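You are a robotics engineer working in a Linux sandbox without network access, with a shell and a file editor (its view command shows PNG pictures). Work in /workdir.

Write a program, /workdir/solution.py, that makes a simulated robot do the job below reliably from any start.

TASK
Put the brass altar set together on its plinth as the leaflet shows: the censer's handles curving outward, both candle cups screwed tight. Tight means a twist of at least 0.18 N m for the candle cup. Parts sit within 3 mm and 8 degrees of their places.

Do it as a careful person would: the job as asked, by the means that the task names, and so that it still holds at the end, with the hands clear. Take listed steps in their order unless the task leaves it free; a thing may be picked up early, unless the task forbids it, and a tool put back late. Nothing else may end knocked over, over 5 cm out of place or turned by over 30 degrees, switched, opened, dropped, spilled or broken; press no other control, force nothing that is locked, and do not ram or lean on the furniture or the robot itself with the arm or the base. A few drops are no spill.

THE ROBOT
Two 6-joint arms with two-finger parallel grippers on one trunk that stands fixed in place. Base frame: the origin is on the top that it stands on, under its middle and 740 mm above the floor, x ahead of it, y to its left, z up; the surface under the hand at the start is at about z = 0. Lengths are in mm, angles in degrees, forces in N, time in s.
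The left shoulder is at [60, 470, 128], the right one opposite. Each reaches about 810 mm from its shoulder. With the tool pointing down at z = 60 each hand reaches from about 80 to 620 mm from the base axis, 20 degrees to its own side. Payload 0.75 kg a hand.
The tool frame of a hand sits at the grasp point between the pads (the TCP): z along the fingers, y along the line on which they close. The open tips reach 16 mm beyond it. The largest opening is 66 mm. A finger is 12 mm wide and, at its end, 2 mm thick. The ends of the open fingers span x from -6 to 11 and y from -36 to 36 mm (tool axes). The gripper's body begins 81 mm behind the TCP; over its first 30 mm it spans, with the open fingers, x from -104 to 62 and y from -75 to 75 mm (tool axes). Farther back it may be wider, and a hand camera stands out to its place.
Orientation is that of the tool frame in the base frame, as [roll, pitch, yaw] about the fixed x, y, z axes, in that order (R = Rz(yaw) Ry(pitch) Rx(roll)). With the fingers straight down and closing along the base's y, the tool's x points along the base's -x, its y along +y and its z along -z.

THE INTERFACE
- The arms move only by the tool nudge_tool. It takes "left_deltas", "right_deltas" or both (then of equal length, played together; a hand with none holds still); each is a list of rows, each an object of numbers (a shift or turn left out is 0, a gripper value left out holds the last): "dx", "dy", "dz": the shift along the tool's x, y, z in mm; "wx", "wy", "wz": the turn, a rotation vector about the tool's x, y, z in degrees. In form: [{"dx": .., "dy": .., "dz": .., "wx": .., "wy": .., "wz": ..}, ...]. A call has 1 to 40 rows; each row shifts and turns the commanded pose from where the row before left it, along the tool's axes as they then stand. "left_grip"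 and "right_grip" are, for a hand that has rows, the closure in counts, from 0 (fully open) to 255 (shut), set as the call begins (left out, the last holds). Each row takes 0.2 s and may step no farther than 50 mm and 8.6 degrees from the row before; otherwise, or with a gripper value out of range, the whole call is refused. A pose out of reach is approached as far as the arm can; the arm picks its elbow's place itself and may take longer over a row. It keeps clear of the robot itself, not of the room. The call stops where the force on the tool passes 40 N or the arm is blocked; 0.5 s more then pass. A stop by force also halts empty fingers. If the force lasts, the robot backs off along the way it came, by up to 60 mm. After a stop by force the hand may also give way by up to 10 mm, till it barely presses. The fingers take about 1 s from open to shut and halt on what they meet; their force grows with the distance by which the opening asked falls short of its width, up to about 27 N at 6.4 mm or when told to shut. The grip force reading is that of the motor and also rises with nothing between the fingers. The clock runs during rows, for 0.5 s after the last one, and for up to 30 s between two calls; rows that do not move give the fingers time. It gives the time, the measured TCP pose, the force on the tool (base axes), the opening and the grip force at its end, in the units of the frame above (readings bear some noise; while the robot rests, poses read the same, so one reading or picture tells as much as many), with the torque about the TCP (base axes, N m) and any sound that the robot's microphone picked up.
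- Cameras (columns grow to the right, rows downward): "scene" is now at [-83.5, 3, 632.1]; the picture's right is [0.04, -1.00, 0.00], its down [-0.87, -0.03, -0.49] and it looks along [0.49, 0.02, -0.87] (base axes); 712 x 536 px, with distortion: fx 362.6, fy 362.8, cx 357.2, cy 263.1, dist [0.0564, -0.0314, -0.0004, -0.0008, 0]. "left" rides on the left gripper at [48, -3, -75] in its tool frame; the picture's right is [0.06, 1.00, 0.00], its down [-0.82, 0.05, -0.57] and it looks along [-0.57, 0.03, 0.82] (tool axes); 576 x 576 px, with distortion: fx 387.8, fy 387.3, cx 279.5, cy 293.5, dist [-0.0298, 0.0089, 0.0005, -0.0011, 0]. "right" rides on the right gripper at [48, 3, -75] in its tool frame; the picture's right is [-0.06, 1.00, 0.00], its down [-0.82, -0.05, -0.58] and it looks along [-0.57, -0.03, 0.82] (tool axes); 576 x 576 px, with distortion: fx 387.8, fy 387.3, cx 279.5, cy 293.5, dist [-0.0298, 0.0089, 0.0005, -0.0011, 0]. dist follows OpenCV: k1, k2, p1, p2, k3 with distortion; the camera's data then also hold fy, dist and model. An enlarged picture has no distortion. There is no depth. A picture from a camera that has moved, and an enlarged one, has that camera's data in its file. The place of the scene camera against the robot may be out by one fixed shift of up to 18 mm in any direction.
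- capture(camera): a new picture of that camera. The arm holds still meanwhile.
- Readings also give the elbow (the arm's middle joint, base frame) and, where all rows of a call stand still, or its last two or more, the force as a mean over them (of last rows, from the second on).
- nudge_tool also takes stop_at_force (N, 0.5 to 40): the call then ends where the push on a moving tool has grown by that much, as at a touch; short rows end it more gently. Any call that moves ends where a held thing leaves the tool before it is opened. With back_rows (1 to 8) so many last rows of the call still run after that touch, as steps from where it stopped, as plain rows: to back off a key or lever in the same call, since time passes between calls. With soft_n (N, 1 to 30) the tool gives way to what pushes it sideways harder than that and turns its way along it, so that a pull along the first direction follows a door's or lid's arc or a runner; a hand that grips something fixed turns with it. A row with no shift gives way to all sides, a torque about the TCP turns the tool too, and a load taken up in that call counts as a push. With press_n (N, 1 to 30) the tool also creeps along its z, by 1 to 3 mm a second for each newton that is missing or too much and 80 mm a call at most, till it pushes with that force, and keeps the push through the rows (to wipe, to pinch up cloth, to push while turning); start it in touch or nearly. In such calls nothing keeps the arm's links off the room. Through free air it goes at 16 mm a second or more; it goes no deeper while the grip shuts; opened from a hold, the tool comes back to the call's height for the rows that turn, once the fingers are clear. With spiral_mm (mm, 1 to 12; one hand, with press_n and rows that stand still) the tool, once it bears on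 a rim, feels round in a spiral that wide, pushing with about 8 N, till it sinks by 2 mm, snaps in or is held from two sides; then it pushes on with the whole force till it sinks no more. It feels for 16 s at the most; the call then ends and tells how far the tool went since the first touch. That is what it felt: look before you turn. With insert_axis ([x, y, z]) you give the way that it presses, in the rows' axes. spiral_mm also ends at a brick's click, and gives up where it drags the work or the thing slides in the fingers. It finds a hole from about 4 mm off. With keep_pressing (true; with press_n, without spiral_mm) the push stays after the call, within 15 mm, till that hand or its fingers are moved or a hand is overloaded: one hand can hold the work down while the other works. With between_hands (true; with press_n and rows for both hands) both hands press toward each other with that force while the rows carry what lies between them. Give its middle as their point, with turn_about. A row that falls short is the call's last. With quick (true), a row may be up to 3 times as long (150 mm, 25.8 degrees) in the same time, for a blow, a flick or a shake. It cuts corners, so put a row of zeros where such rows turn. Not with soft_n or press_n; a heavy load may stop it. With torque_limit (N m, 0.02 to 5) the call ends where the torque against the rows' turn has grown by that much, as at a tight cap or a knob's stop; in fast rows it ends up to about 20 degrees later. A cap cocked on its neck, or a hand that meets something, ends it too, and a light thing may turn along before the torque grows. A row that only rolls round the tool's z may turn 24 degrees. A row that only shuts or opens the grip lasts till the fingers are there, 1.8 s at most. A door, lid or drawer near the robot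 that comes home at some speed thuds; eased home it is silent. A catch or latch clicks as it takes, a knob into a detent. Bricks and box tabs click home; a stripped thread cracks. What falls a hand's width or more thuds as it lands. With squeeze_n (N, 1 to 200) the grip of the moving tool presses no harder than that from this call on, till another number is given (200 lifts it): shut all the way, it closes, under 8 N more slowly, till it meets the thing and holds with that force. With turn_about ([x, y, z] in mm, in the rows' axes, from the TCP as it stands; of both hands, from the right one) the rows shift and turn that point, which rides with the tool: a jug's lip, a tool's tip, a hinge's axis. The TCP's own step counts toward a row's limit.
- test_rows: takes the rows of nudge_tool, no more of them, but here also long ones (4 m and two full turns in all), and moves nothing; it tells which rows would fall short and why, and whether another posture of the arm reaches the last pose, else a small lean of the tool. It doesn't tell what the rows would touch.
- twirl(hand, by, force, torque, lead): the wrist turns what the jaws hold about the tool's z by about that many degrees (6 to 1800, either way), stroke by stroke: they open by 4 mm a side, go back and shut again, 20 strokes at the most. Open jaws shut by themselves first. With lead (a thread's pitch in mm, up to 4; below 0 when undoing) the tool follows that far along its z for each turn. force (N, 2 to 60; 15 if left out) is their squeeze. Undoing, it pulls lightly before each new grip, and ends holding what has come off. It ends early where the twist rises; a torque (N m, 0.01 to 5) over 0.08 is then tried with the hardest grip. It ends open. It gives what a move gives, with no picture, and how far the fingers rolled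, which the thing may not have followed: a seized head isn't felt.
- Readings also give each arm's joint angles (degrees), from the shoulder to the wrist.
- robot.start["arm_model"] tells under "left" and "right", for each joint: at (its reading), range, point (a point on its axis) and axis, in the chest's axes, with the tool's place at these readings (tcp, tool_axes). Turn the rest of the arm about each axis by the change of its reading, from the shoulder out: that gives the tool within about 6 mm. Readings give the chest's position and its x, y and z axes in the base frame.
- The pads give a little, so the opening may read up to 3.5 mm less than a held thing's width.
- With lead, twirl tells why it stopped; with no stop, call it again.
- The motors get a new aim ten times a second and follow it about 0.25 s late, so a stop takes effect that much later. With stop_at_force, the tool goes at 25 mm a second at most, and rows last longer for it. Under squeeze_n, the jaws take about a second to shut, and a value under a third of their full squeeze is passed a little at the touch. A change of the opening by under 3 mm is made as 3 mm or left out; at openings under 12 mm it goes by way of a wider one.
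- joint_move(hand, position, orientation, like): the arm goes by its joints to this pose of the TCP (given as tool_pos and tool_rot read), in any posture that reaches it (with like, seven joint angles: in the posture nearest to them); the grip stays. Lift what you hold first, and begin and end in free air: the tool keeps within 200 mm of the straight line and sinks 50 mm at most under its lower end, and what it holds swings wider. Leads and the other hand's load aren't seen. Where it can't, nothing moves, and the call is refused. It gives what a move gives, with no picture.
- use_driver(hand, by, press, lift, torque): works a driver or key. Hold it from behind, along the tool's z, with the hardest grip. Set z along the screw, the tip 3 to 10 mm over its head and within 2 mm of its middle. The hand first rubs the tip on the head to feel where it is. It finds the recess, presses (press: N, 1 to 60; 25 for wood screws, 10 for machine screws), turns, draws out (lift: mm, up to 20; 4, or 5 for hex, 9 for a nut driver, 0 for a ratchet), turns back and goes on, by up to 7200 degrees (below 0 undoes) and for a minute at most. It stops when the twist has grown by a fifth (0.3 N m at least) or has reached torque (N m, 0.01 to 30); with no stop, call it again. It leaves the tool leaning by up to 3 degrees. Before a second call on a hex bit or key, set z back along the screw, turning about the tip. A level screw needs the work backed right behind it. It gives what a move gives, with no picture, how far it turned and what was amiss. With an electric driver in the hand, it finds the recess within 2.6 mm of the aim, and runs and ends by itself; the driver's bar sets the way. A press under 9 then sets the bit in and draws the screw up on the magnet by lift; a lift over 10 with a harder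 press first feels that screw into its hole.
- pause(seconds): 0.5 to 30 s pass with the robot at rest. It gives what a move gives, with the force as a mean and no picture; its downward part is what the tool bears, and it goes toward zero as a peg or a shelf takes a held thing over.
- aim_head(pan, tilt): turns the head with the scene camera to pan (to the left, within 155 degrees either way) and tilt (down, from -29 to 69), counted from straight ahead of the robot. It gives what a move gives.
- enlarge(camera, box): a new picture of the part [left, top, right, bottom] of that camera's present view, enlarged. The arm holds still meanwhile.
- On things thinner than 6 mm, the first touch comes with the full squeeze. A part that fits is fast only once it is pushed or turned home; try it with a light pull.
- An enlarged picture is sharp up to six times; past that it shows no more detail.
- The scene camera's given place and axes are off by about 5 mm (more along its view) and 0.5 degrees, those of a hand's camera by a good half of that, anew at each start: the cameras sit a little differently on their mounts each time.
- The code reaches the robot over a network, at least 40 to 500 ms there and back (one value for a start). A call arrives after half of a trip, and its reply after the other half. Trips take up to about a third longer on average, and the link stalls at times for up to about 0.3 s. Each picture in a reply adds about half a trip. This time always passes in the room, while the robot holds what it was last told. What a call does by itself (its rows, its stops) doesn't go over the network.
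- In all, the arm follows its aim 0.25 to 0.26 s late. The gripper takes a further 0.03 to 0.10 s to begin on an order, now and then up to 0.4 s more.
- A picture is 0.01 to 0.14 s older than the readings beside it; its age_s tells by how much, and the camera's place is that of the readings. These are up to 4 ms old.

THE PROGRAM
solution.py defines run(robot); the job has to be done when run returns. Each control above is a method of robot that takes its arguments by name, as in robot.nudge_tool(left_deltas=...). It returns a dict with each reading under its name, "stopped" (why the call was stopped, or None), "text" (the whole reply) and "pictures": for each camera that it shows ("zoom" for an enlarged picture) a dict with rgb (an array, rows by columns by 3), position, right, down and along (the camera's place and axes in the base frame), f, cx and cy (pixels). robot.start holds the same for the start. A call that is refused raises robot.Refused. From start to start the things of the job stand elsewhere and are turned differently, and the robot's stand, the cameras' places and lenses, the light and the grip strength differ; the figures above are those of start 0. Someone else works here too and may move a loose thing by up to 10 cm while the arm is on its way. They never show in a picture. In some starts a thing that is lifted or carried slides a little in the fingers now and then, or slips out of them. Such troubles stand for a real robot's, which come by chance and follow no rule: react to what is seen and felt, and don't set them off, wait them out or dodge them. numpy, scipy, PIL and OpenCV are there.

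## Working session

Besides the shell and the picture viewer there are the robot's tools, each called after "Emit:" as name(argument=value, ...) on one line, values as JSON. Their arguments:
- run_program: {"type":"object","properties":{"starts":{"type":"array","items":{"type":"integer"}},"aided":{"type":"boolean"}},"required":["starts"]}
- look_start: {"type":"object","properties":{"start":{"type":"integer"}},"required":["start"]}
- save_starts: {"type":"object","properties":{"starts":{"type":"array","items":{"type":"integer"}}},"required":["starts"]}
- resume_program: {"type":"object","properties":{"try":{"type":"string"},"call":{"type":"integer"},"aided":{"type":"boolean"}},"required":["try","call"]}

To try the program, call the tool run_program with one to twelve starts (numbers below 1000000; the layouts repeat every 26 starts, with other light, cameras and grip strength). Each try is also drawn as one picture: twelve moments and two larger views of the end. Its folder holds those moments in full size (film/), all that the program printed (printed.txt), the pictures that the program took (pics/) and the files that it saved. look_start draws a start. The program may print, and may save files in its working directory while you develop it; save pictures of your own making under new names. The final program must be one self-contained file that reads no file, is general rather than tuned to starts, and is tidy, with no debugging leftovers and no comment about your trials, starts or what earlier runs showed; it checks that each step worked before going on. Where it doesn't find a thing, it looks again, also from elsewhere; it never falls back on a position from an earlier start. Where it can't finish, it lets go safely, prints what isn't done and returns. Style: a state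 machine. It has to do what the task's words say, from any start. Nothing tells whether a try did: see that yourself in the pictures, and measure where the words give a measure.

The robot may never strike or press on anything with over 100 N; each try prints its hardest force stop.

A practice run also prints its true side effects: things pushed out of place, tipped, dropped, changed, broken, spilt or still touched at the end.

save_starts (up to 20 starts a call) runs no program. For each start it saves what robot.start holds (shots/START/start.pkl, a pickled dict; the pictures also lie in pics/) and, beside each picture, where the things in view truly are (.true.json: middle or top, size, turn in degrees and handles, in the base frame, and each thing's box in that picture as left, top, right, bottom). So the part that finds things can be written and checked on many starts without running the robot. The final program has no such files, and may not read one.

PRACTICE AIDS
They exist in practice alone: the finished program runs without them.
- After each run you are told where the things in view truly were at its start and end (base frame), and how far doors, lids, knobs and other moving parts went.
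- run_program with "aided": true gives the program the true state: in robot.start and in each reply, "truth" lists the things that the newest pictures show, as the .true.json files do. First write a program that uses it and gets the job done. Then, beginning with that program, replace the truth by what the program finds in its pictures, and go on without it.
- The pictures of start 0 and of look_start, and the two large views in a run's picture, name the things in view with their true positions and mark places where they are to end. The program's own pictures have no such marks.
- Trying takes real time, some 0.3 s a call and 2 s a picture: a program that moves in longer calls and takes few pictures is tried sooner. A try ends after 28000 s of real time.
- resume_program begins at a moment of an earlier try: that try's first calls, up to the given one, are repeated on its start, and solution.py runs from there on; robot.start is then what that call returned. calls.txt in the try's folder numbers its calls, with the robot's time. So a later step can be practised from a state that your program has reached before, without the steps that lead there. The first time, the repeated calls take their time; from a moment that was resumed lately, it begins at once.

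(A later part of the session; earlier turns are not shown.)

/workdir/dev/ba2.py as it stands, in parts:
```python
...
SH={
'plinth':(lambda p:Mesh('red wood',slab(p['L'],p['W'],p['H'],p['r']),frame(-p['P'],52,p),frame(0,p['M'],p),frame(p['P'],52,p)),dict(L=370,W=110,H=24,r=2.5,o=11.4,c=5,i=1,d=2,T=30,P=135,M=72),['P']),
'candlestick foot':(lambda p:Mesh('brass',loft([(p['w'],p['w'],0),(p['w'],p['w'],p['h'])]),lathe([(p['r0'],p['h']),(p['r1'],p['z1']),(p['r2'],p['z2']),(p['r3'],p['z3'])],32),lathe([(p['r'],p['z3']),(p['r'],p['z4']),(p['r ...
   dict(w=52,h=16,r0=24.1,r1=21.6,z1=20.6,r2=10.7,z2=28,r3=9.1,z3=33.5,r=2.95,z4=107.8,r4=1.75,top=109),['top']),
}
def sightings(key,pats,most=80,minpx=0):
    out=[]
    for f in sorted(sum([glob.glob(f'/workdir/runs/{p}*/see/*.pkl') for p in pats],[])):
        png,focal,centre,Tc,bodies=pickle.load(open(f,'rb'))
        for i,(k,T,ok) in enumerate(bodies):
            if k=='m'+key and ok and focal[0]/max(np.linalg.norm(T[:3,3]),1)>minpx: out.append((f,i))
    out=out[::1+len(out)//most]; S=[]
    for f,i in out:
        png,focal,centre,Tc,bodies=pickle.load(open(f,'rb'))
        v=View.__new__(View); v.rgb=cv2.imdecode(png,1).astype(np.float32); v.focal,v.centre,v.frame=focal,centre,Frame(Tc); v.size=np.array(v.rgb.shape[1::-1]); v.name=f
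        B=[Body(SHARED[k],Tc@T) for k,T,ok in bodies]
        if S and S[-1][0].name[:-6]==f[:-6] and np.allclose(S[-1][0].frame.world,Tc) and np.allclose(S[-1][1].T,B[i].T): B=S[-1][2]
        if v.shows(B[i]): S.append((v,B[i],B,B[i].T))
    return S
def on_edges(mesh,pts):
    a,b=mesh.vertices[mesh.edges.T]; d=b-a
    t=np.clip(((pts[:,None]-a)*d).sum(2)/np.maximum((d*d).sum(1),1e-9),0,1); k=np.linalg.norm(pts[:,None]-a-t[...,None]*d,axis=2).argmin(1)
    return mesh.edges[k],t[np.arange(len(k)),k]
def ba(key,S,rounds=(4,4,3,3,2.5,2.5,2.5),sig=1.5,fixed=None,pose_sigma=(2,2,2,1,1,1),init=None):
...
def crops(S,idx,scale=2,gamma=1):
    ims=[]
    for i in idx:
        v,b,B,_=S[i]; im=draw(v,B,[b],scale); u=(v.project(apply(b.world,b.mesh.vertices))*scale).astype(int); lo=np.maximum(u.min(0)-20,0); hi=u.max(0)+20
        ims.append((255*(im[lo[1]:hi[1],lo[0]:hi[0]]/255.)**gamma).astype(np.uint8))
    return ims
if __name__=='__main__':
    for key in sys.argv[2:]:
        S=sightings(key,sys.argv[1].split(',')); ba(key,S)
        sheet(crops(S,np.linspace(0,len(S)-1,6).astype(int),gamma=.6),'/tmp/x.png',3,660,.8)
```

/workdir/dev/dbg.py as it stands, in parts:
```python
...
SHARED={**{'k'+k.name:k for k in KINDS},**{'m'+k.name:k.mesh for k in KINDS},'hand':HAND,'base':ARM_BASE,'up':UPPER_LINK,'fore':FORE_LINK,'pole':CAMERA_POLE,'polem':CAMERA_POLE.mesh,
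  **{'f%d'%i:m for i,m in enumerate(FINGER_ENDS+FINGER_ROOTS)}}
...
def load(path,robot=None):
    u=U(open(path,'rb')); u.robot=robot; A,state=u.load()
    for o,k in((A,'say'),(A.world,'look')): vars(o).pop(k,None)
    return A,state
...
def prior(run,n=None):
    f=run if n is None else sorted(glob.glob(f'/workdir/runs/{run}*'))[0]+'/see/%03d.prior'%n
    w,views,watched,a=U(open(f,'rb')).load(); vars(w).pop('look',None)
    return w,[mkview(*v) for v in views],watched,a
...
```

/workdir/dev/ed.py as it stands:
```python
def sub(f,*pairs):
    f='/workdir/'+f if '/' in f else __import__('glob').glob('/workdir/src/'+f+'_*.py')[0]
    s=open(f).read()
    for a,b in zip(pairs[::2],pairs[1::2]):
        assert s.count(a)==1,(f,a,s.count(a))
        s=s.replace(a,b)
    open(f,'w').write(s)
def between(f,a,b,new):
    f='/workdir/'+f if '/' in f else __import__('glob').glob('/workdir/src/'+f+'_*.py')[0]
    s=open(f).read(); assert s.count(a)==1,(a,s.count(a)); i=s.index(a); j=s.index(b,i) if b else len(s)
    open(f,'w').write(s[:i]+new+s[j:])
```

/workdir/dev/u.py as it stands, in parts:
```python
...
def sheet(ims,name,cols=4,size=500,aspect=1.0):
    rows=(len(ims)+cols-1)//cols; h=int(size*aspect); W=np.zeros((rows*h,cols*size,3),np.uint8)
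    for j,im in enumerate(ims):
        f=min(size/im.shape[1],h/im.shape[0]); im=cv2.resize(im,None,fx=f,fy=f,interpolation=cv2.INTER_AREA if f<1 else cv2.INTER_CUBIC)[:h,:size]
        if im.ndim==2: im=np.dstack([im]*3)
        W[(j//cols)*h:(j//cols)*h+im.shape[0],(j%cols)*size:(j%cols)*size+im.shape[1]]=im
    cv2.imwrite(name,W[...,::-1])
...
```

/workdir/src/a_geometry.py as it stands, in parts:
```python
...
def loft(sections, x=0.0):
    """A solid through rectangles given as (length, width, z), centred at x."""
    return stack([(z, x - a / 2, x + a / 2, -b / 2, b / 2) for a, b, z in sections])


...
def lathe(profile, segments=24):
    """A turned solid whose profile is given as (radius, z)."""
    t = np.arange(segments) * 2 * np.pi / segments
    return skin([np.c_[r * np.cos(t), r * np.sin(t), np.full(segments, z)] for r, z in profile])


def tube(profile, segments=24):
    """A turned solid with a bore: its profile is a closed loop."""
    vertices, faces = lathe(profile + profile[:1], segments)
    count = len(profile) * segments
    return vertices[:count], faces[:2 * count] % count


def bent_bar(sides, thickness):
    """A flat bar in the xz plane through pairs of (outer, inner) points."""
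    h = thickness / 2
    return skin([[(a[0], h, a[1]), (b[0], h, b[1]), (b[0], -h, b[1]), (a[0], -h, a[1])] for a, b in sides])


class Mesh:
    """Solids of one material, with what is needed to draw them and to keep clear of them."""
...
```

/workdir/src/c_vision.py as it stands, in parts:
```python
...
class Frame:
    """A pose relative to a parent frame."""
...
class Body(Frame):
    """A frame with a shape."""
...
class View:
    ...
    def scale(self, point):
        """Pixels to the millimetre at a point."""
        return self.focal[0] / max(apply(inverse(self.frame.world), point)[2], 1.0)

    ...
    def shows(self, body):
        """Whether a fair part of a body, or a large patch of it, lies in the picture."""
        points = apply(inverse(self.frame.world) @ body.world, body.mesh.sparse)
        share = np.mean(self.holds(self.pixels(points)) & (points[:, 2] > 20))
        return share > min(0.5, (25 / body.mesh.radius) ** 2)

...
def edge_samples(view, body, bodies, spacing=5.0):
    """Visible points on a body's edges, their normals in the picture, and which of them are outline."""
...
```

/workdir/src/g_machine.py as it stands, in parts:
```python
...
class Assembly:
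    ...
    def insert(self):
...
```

View /tmp/x.png

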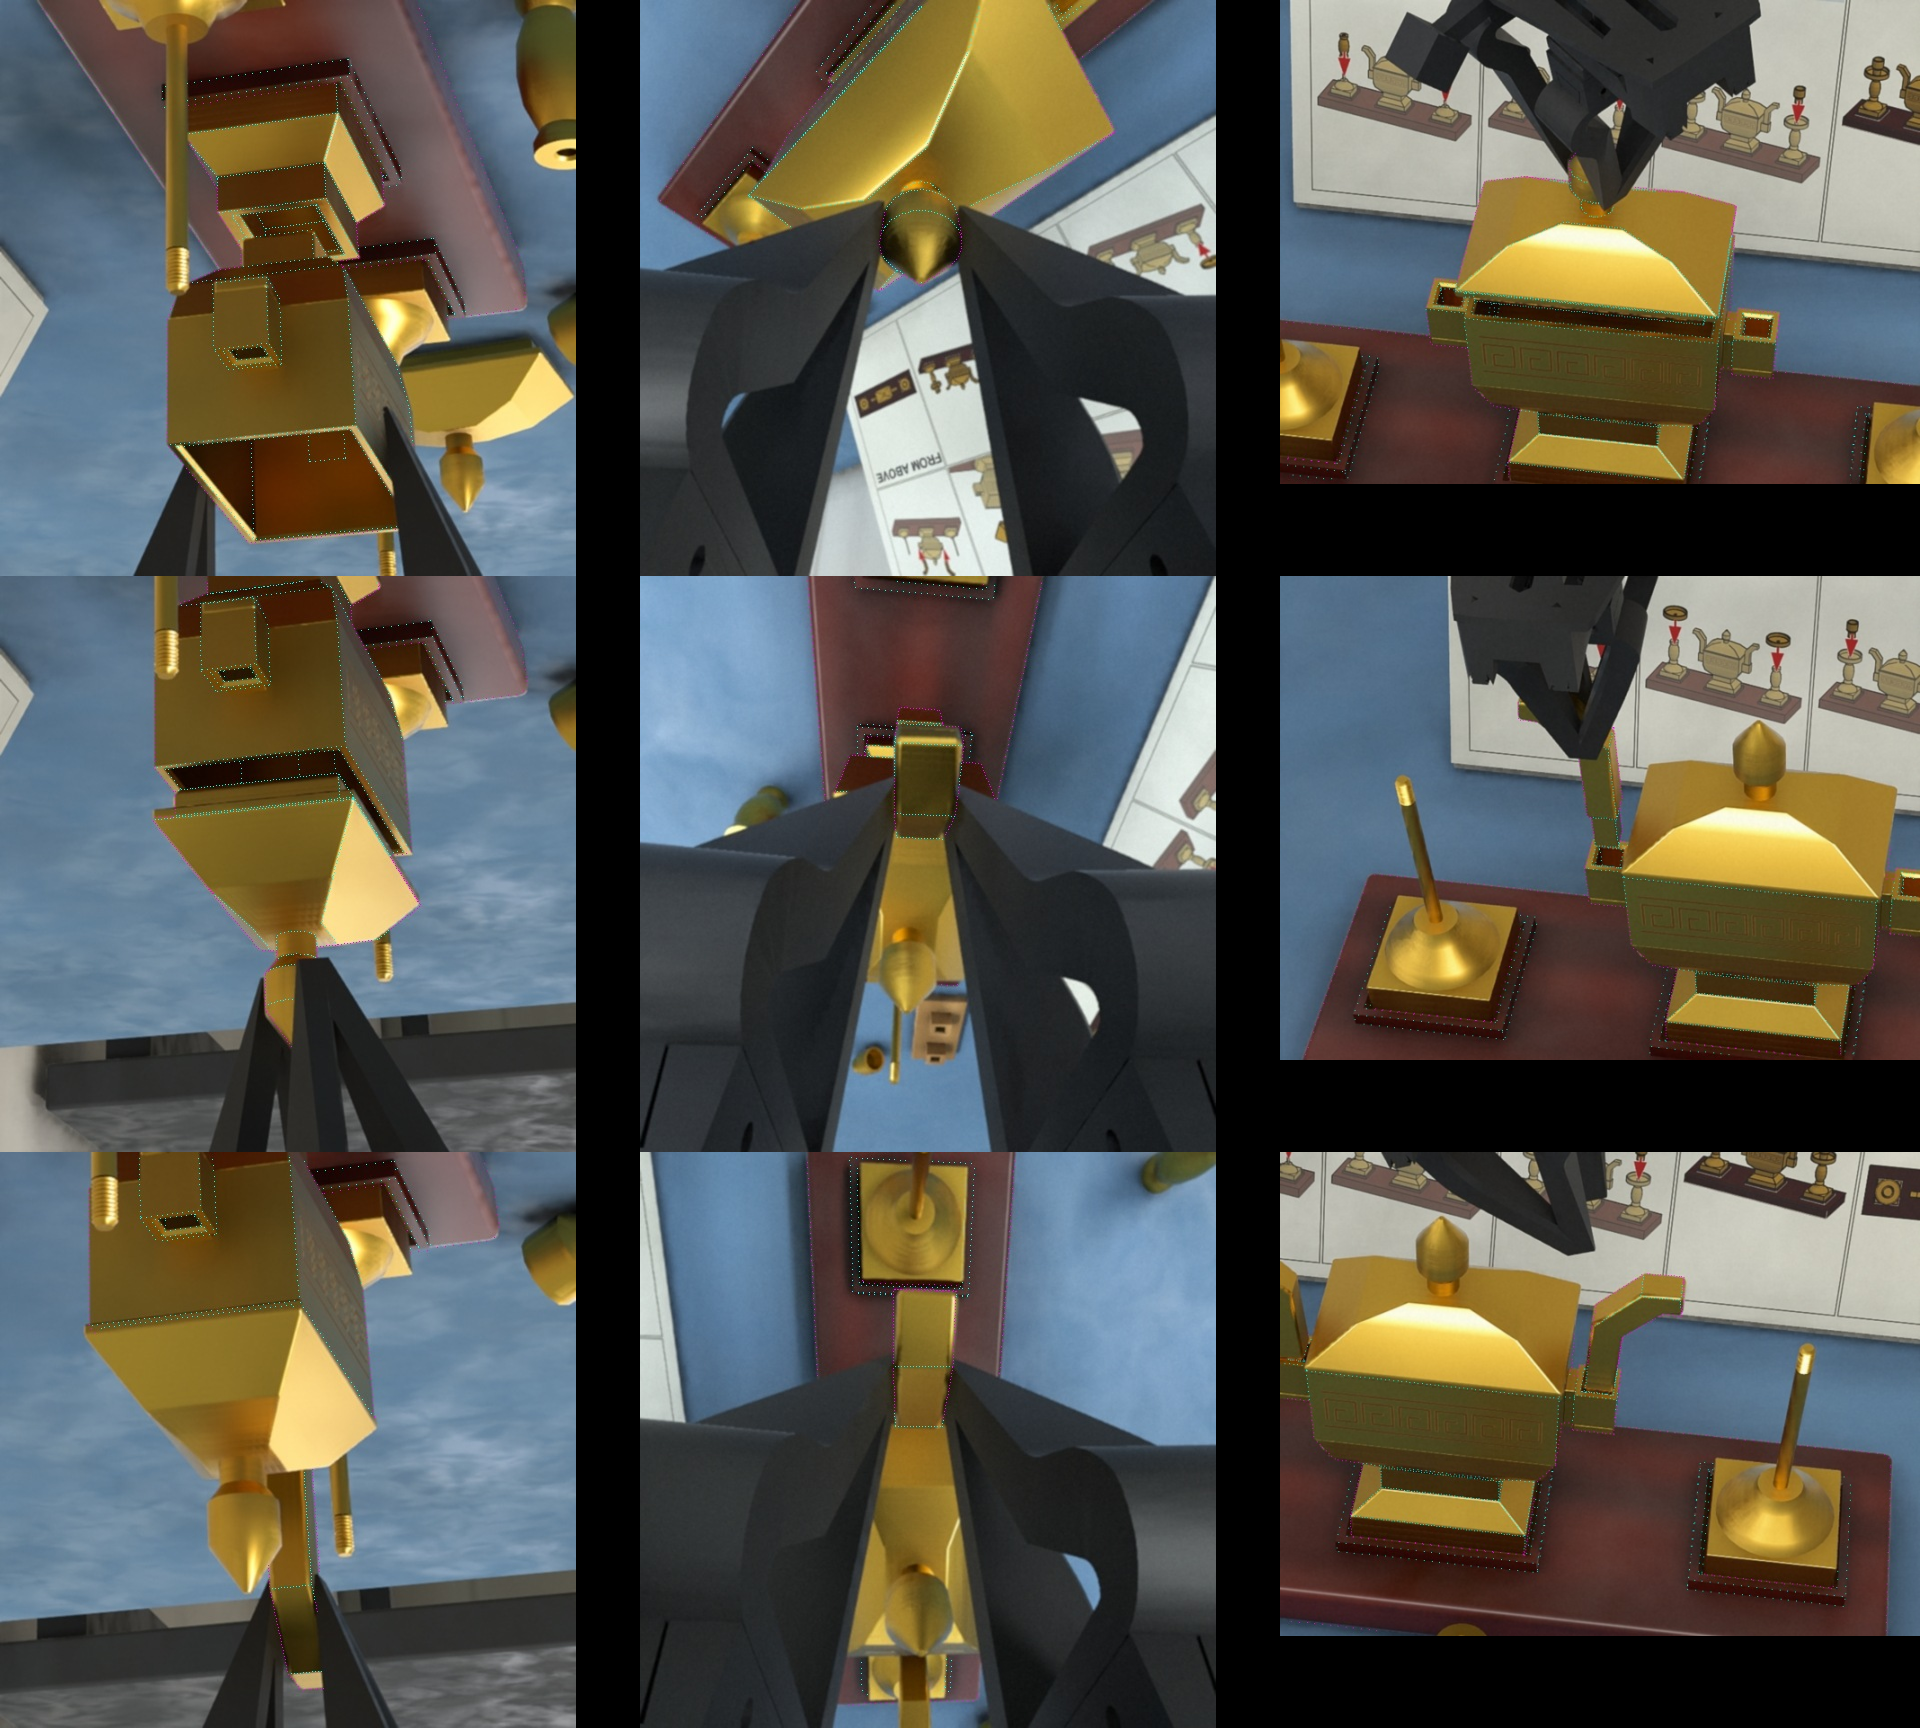

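```bash
cd /workdir; python - <<'E'
import sys; sys.path.insert(0,'dev')
from ed import *
between('dev/ba2.py',"}\ndef sightings","def on_edges",''''censer stand':(lambda p:Mesh('brass',loft([(p['L'],p['W'],0),(p['L'],p['W'],p['h']),(p['l'],p['w'],p['z']),(p['l'],p['w'],p['top']),(36+p['c'],24+p['c'],p['top']),(36+p['i'],24+p['i'],p['top']-p['d']),(36+p['i'],24+p['i'],26)])),dict(L=72,W=52,h=15.5,l=48,w=36,z=26,top=38,c=4.2,i=1.2,d=1.5),['L']),
'censer bowl':(lambda p:Mesh('brass',loft([(36,24,0),(36,24,12),(p['l0'],p['w0'],12),(p['l1'],p['w1'],p['z1']),(p['L'],p['W'],p['z2']),(p['L'],p['W'],p['top']),(p['L']-p['t'],p['W']-p['t'],p['top']),(p['L']-p['t'],p['W']-p['t'],36)]),
   *(loft([(p['o'],p['o'],p['zb']),(p['o'],p['o'],p['zt']),(p['c'],p['c'],p['zt']),(p['i'],p['i'],p['zt']-p['d']),(p['i'],p['i'],38)],s*p['x']) for s in(-1,1)),*(loft([(5,p['cw'],p['c0']),(5,p['cw'],p['c1'])],s*49.3) for s in(-1,1))),
   dict(l0=48,w0=35,l1=80,w1=51,z1=22,L=94.2,W=56,z2=35,top=72,t=4.8,o=16.2,zb=34.7,zt=54,c=12,i=9.6,d=1.2,x=59.4,cw=12,c0=36,c1=50),['top']),
'censer lid':(lambda p:Mesh('brass',loft([(p['l0'],p['w0'],0),(p['l0'],p['w0'],p['z0']),(p['L'],p['W'],p['z0']),(p['L'],p['W'],p['z1']),(p['l2'],p['w2'],p['z2']),(p['l3'],p['w3'],p['z3'])]),lathe([(p['r0'],p['z3']),(p['r0'],p['z4']),(p['r1'],p['z5']),(p['r2'],p['z6']),(p['r3'],p['top'])])),
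   dict(l0=88,w0=50,z0=6,L=96,W=58,z1=9,l2=60,w2=36.5,z2=23.2,l3=21,w3=20,z3=29.4,r0=5.75,z4=35.5,r1=9.3,z5=39.3,r2=9.55,z6=48.2,r3=.3,top=61),['L','z0']),
'censer handle':(lambda p:Mesh('brass',loft([(p['a'],p['b'],p['z0']),(p['a'],p['b'],16)]),bent_bar([((p['x0'],16),(-p['x0'],16)),((p['x1'],p['z1']),(p['u1'],p['v1'])),((p['x2'],p['z2']),(p['u2'],p['v2'])),((p['x3'],p['z3']),(p['u3'],p['v3']))],p['t'])),
   dict(a=9,b=9,z0=0,x0=5.5,x1=5.8,z1=46,u1=-5.4,v1=49.2,x2=19,z2=60,u2=10.4,v2=66.9,x3=25.8,z3=60.4,u3=24.6,v3=68,t=12),['z0']),
'candlestick stem':(lambda p:Mesh('brass',tube([(p['c'],0),(p['r0'],0),(p['r1'],p['z1']),(p['r2'],p['z2']),(p['r3'],p['z3']),(p['r4'],28),(p['r3'],56-p['z3']),(p['r2'],56-p['z2']),(p['r1'],56-p['z1']),(p['r0'],56),(p['c'],56),(p['i'],56-p['d']),(p['i'],p['d'])])),
   dict(c=4.35,r0=10.5,r1=10.2,z1=3.8,r2=8,z2=8,r3=11.7,z3=18,r4=12.7,i=3.45,d=.9),[]),
'drip dish':(lambda p:Mesh('brass',tube([(4.25,0),(p['b'],0),(p['b'],p['zb']),(p['R'],p['z0']),(p['R'],16),(p['r'],16),(p['r'],p['z1']),(p['i'],p['z2']),(p['i'],1)],40)),dict(b=10,zb=5,R=29,z0=5,r=26.6,z1=7.3,i=3.25,z2=7.3),['R']),
'candle cup':(lambda p:Mesh('brass',lathe([(3.2,12),(3.2,1.1),(4.3,0),(p['r0'],0),(p['r0'],p['z0']),(p['R'],p['z1']),(p['R'],36),(p['r'],36),(p['r'],p['z2'])])),dict(r0=8.9,z0=13,R=13.3,z1=18,r=10.4,z2=20),[]),
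}
def sightings(key,pats,most=80,minpx=2):
    out=[]
    for f in sorted(sum([glob.glob(f'/workdir/runs/{p}*/see/*.post') for p in pats],[])):
        for j,bodies in enumerate(pickle.load(open(f,'rb'))):
            out+=[(f,j,i,bodies) for i,(k,T,ok) in enumerate(bodies) if k=='m'+key and ok]
    S=[]; cache=None
    for n in np.random.RandomState(0).permutation(len(out)):
        f,j,i,bodies=out[n]; v=prior(f[:-4]+'prior')[1][j]; v.frame=Frame(np.eye(4)); v.name=f+str(j)
        B=[Body(SHARED[k],T) for k,T,ok in bodies]
        if v.shows(B[i]) and v.scale(B[i].middle)>minpx and len(edge_samples(v,B[i],B)[0])>25: S.append((v,B[i],B,B[i].T))
        if len(S)>=most: break
    return S
''')
between('dev/ba2.py',"if __name__","",'''if __name__=='__main__':
    ims=[]
    for key in sys.argv[2:]:
        key=[k for k in SH if key in k.split()][0]
        S=sightings(key,sys.argv[1].split(','),40); ba(key,S,rounds=(7,5,4,4,3,3,2.5,2.5,2.5))
        S.sort(key=lambda s:-s[0].scale(s[1].middle)); ims+=crops(S,np.linspace(0,len(S)*.7,5).astype(int),gamma=.7)
    sheet(ims,'/tmp/x.png',5,400,1)
''')
sub('dev/ba2.py','z3=33.5','z3=34')
E
cd dev; time python ba2.py 014 stand bowl lid handle foot stem dish cup
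```

```text
censer stand 37 median miss 0.089 mm W=52.10(0.05) h=15.10(0.08) l=48.19(0.06) w=36.35(0.04) z=25.29(0.08) top=37.41(0.08) c=4.30(0.09) i=1.22(0.08) d=1.63(0.09)
censer bowl 40 median miss 0.068 mm l0=48.10(0.37) w0=35.79(0.18) l1=82.98(0.27) w1=51.64(0.17) z1=23.49(0.12) L=94.44(0.08) W=56.32(0.05) z2=36.37(0.18) t=4.08(0.06) o=16.08(0.04) zb=34.46(0.07) zt=53.88(0.05) c=11.82(0.09) i=9.78(0.10) d=1.10(0.08) x=59.26(0.05) cw=12.02(0.17) c0=34.10(0.15) c1=53.53(0.09)
censer lid 20 median miss 0.118 mm l0=88.64(0.65) w0=47.84(0.44) W=57.66(0.06) z1=8.53(0.06) l2=58.82(0.44) w2=35.53(0.22) z2=22.83(0.13) l3=22.10(0.37) w3=20.39(0.11) z3=28.70(0.08) r0=5.89(0.05) z4=34.80(0.11) r1=9.37(0.07) z5=38.68(0.11) r2=9.59(0.04) z6=47.62(0.14) r3=0.97(0.11) top=59.90(0.17)
censer handle 34 median miss 0.128 mm a=8.80(0.06) b=8.94(0.15) x0=5.70(0.03) x1=6.03(0.11) z1=46.00(0.17) u1=-5.73(0.11) v1=48.97(0.15) x2=18.83(0.22) z2=60.13(0.20) u2=10.54(0.15) v2=67.00(0.13) x3=26.14(0.14) z3=60.56(0.18) u3=25.25(0.15) v3=67.82(0.16) t=11.49(0.04)
candlestick foot 40 median miss 0.104 mm w=51.99(0.04) h=16.00(0.07) r0=23.98(0.03) r1=21.58(0.05) z1=20.98(0.09) r2=10.54(0.11) z2=26.60(0.19) r3=9.02(0.05) z3=33.42(0.09) r=2.87(0.01) z4=107.45(0.05) r4=1.92(0.03)
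candlestick stem 28 median miss 0.065 mm c=4.58(0.04) r0=10.60(0.03) r1=10.26(0.06) z1=4.26(0.16) r2=8.00(0.04) z2=8.01(0.03) r3=11.78(0.07) z3=17.89(0.23) r4=12.85(0.05) i=3.54(0.04) d=1.05(0.07)
drip dish 31 median miss 0.067 mm b=8.67(0.52) zb=5.00(1.50) z0=5.87(0.03) r=26.41(0.02) z1=7.39(0.06) i=3.51(0.04) z2=7.92(0.09)
candle cup 4 median miss 0.092 mm r0=8.69(0.06) z0=13.08(0.10) R=12.94(0.07) z1=17.83(0.09) r=9.96(0.11) z2=20.00(1.50)
real	0m37.076s
user	1m12.442s
sys	0m0.436s
```

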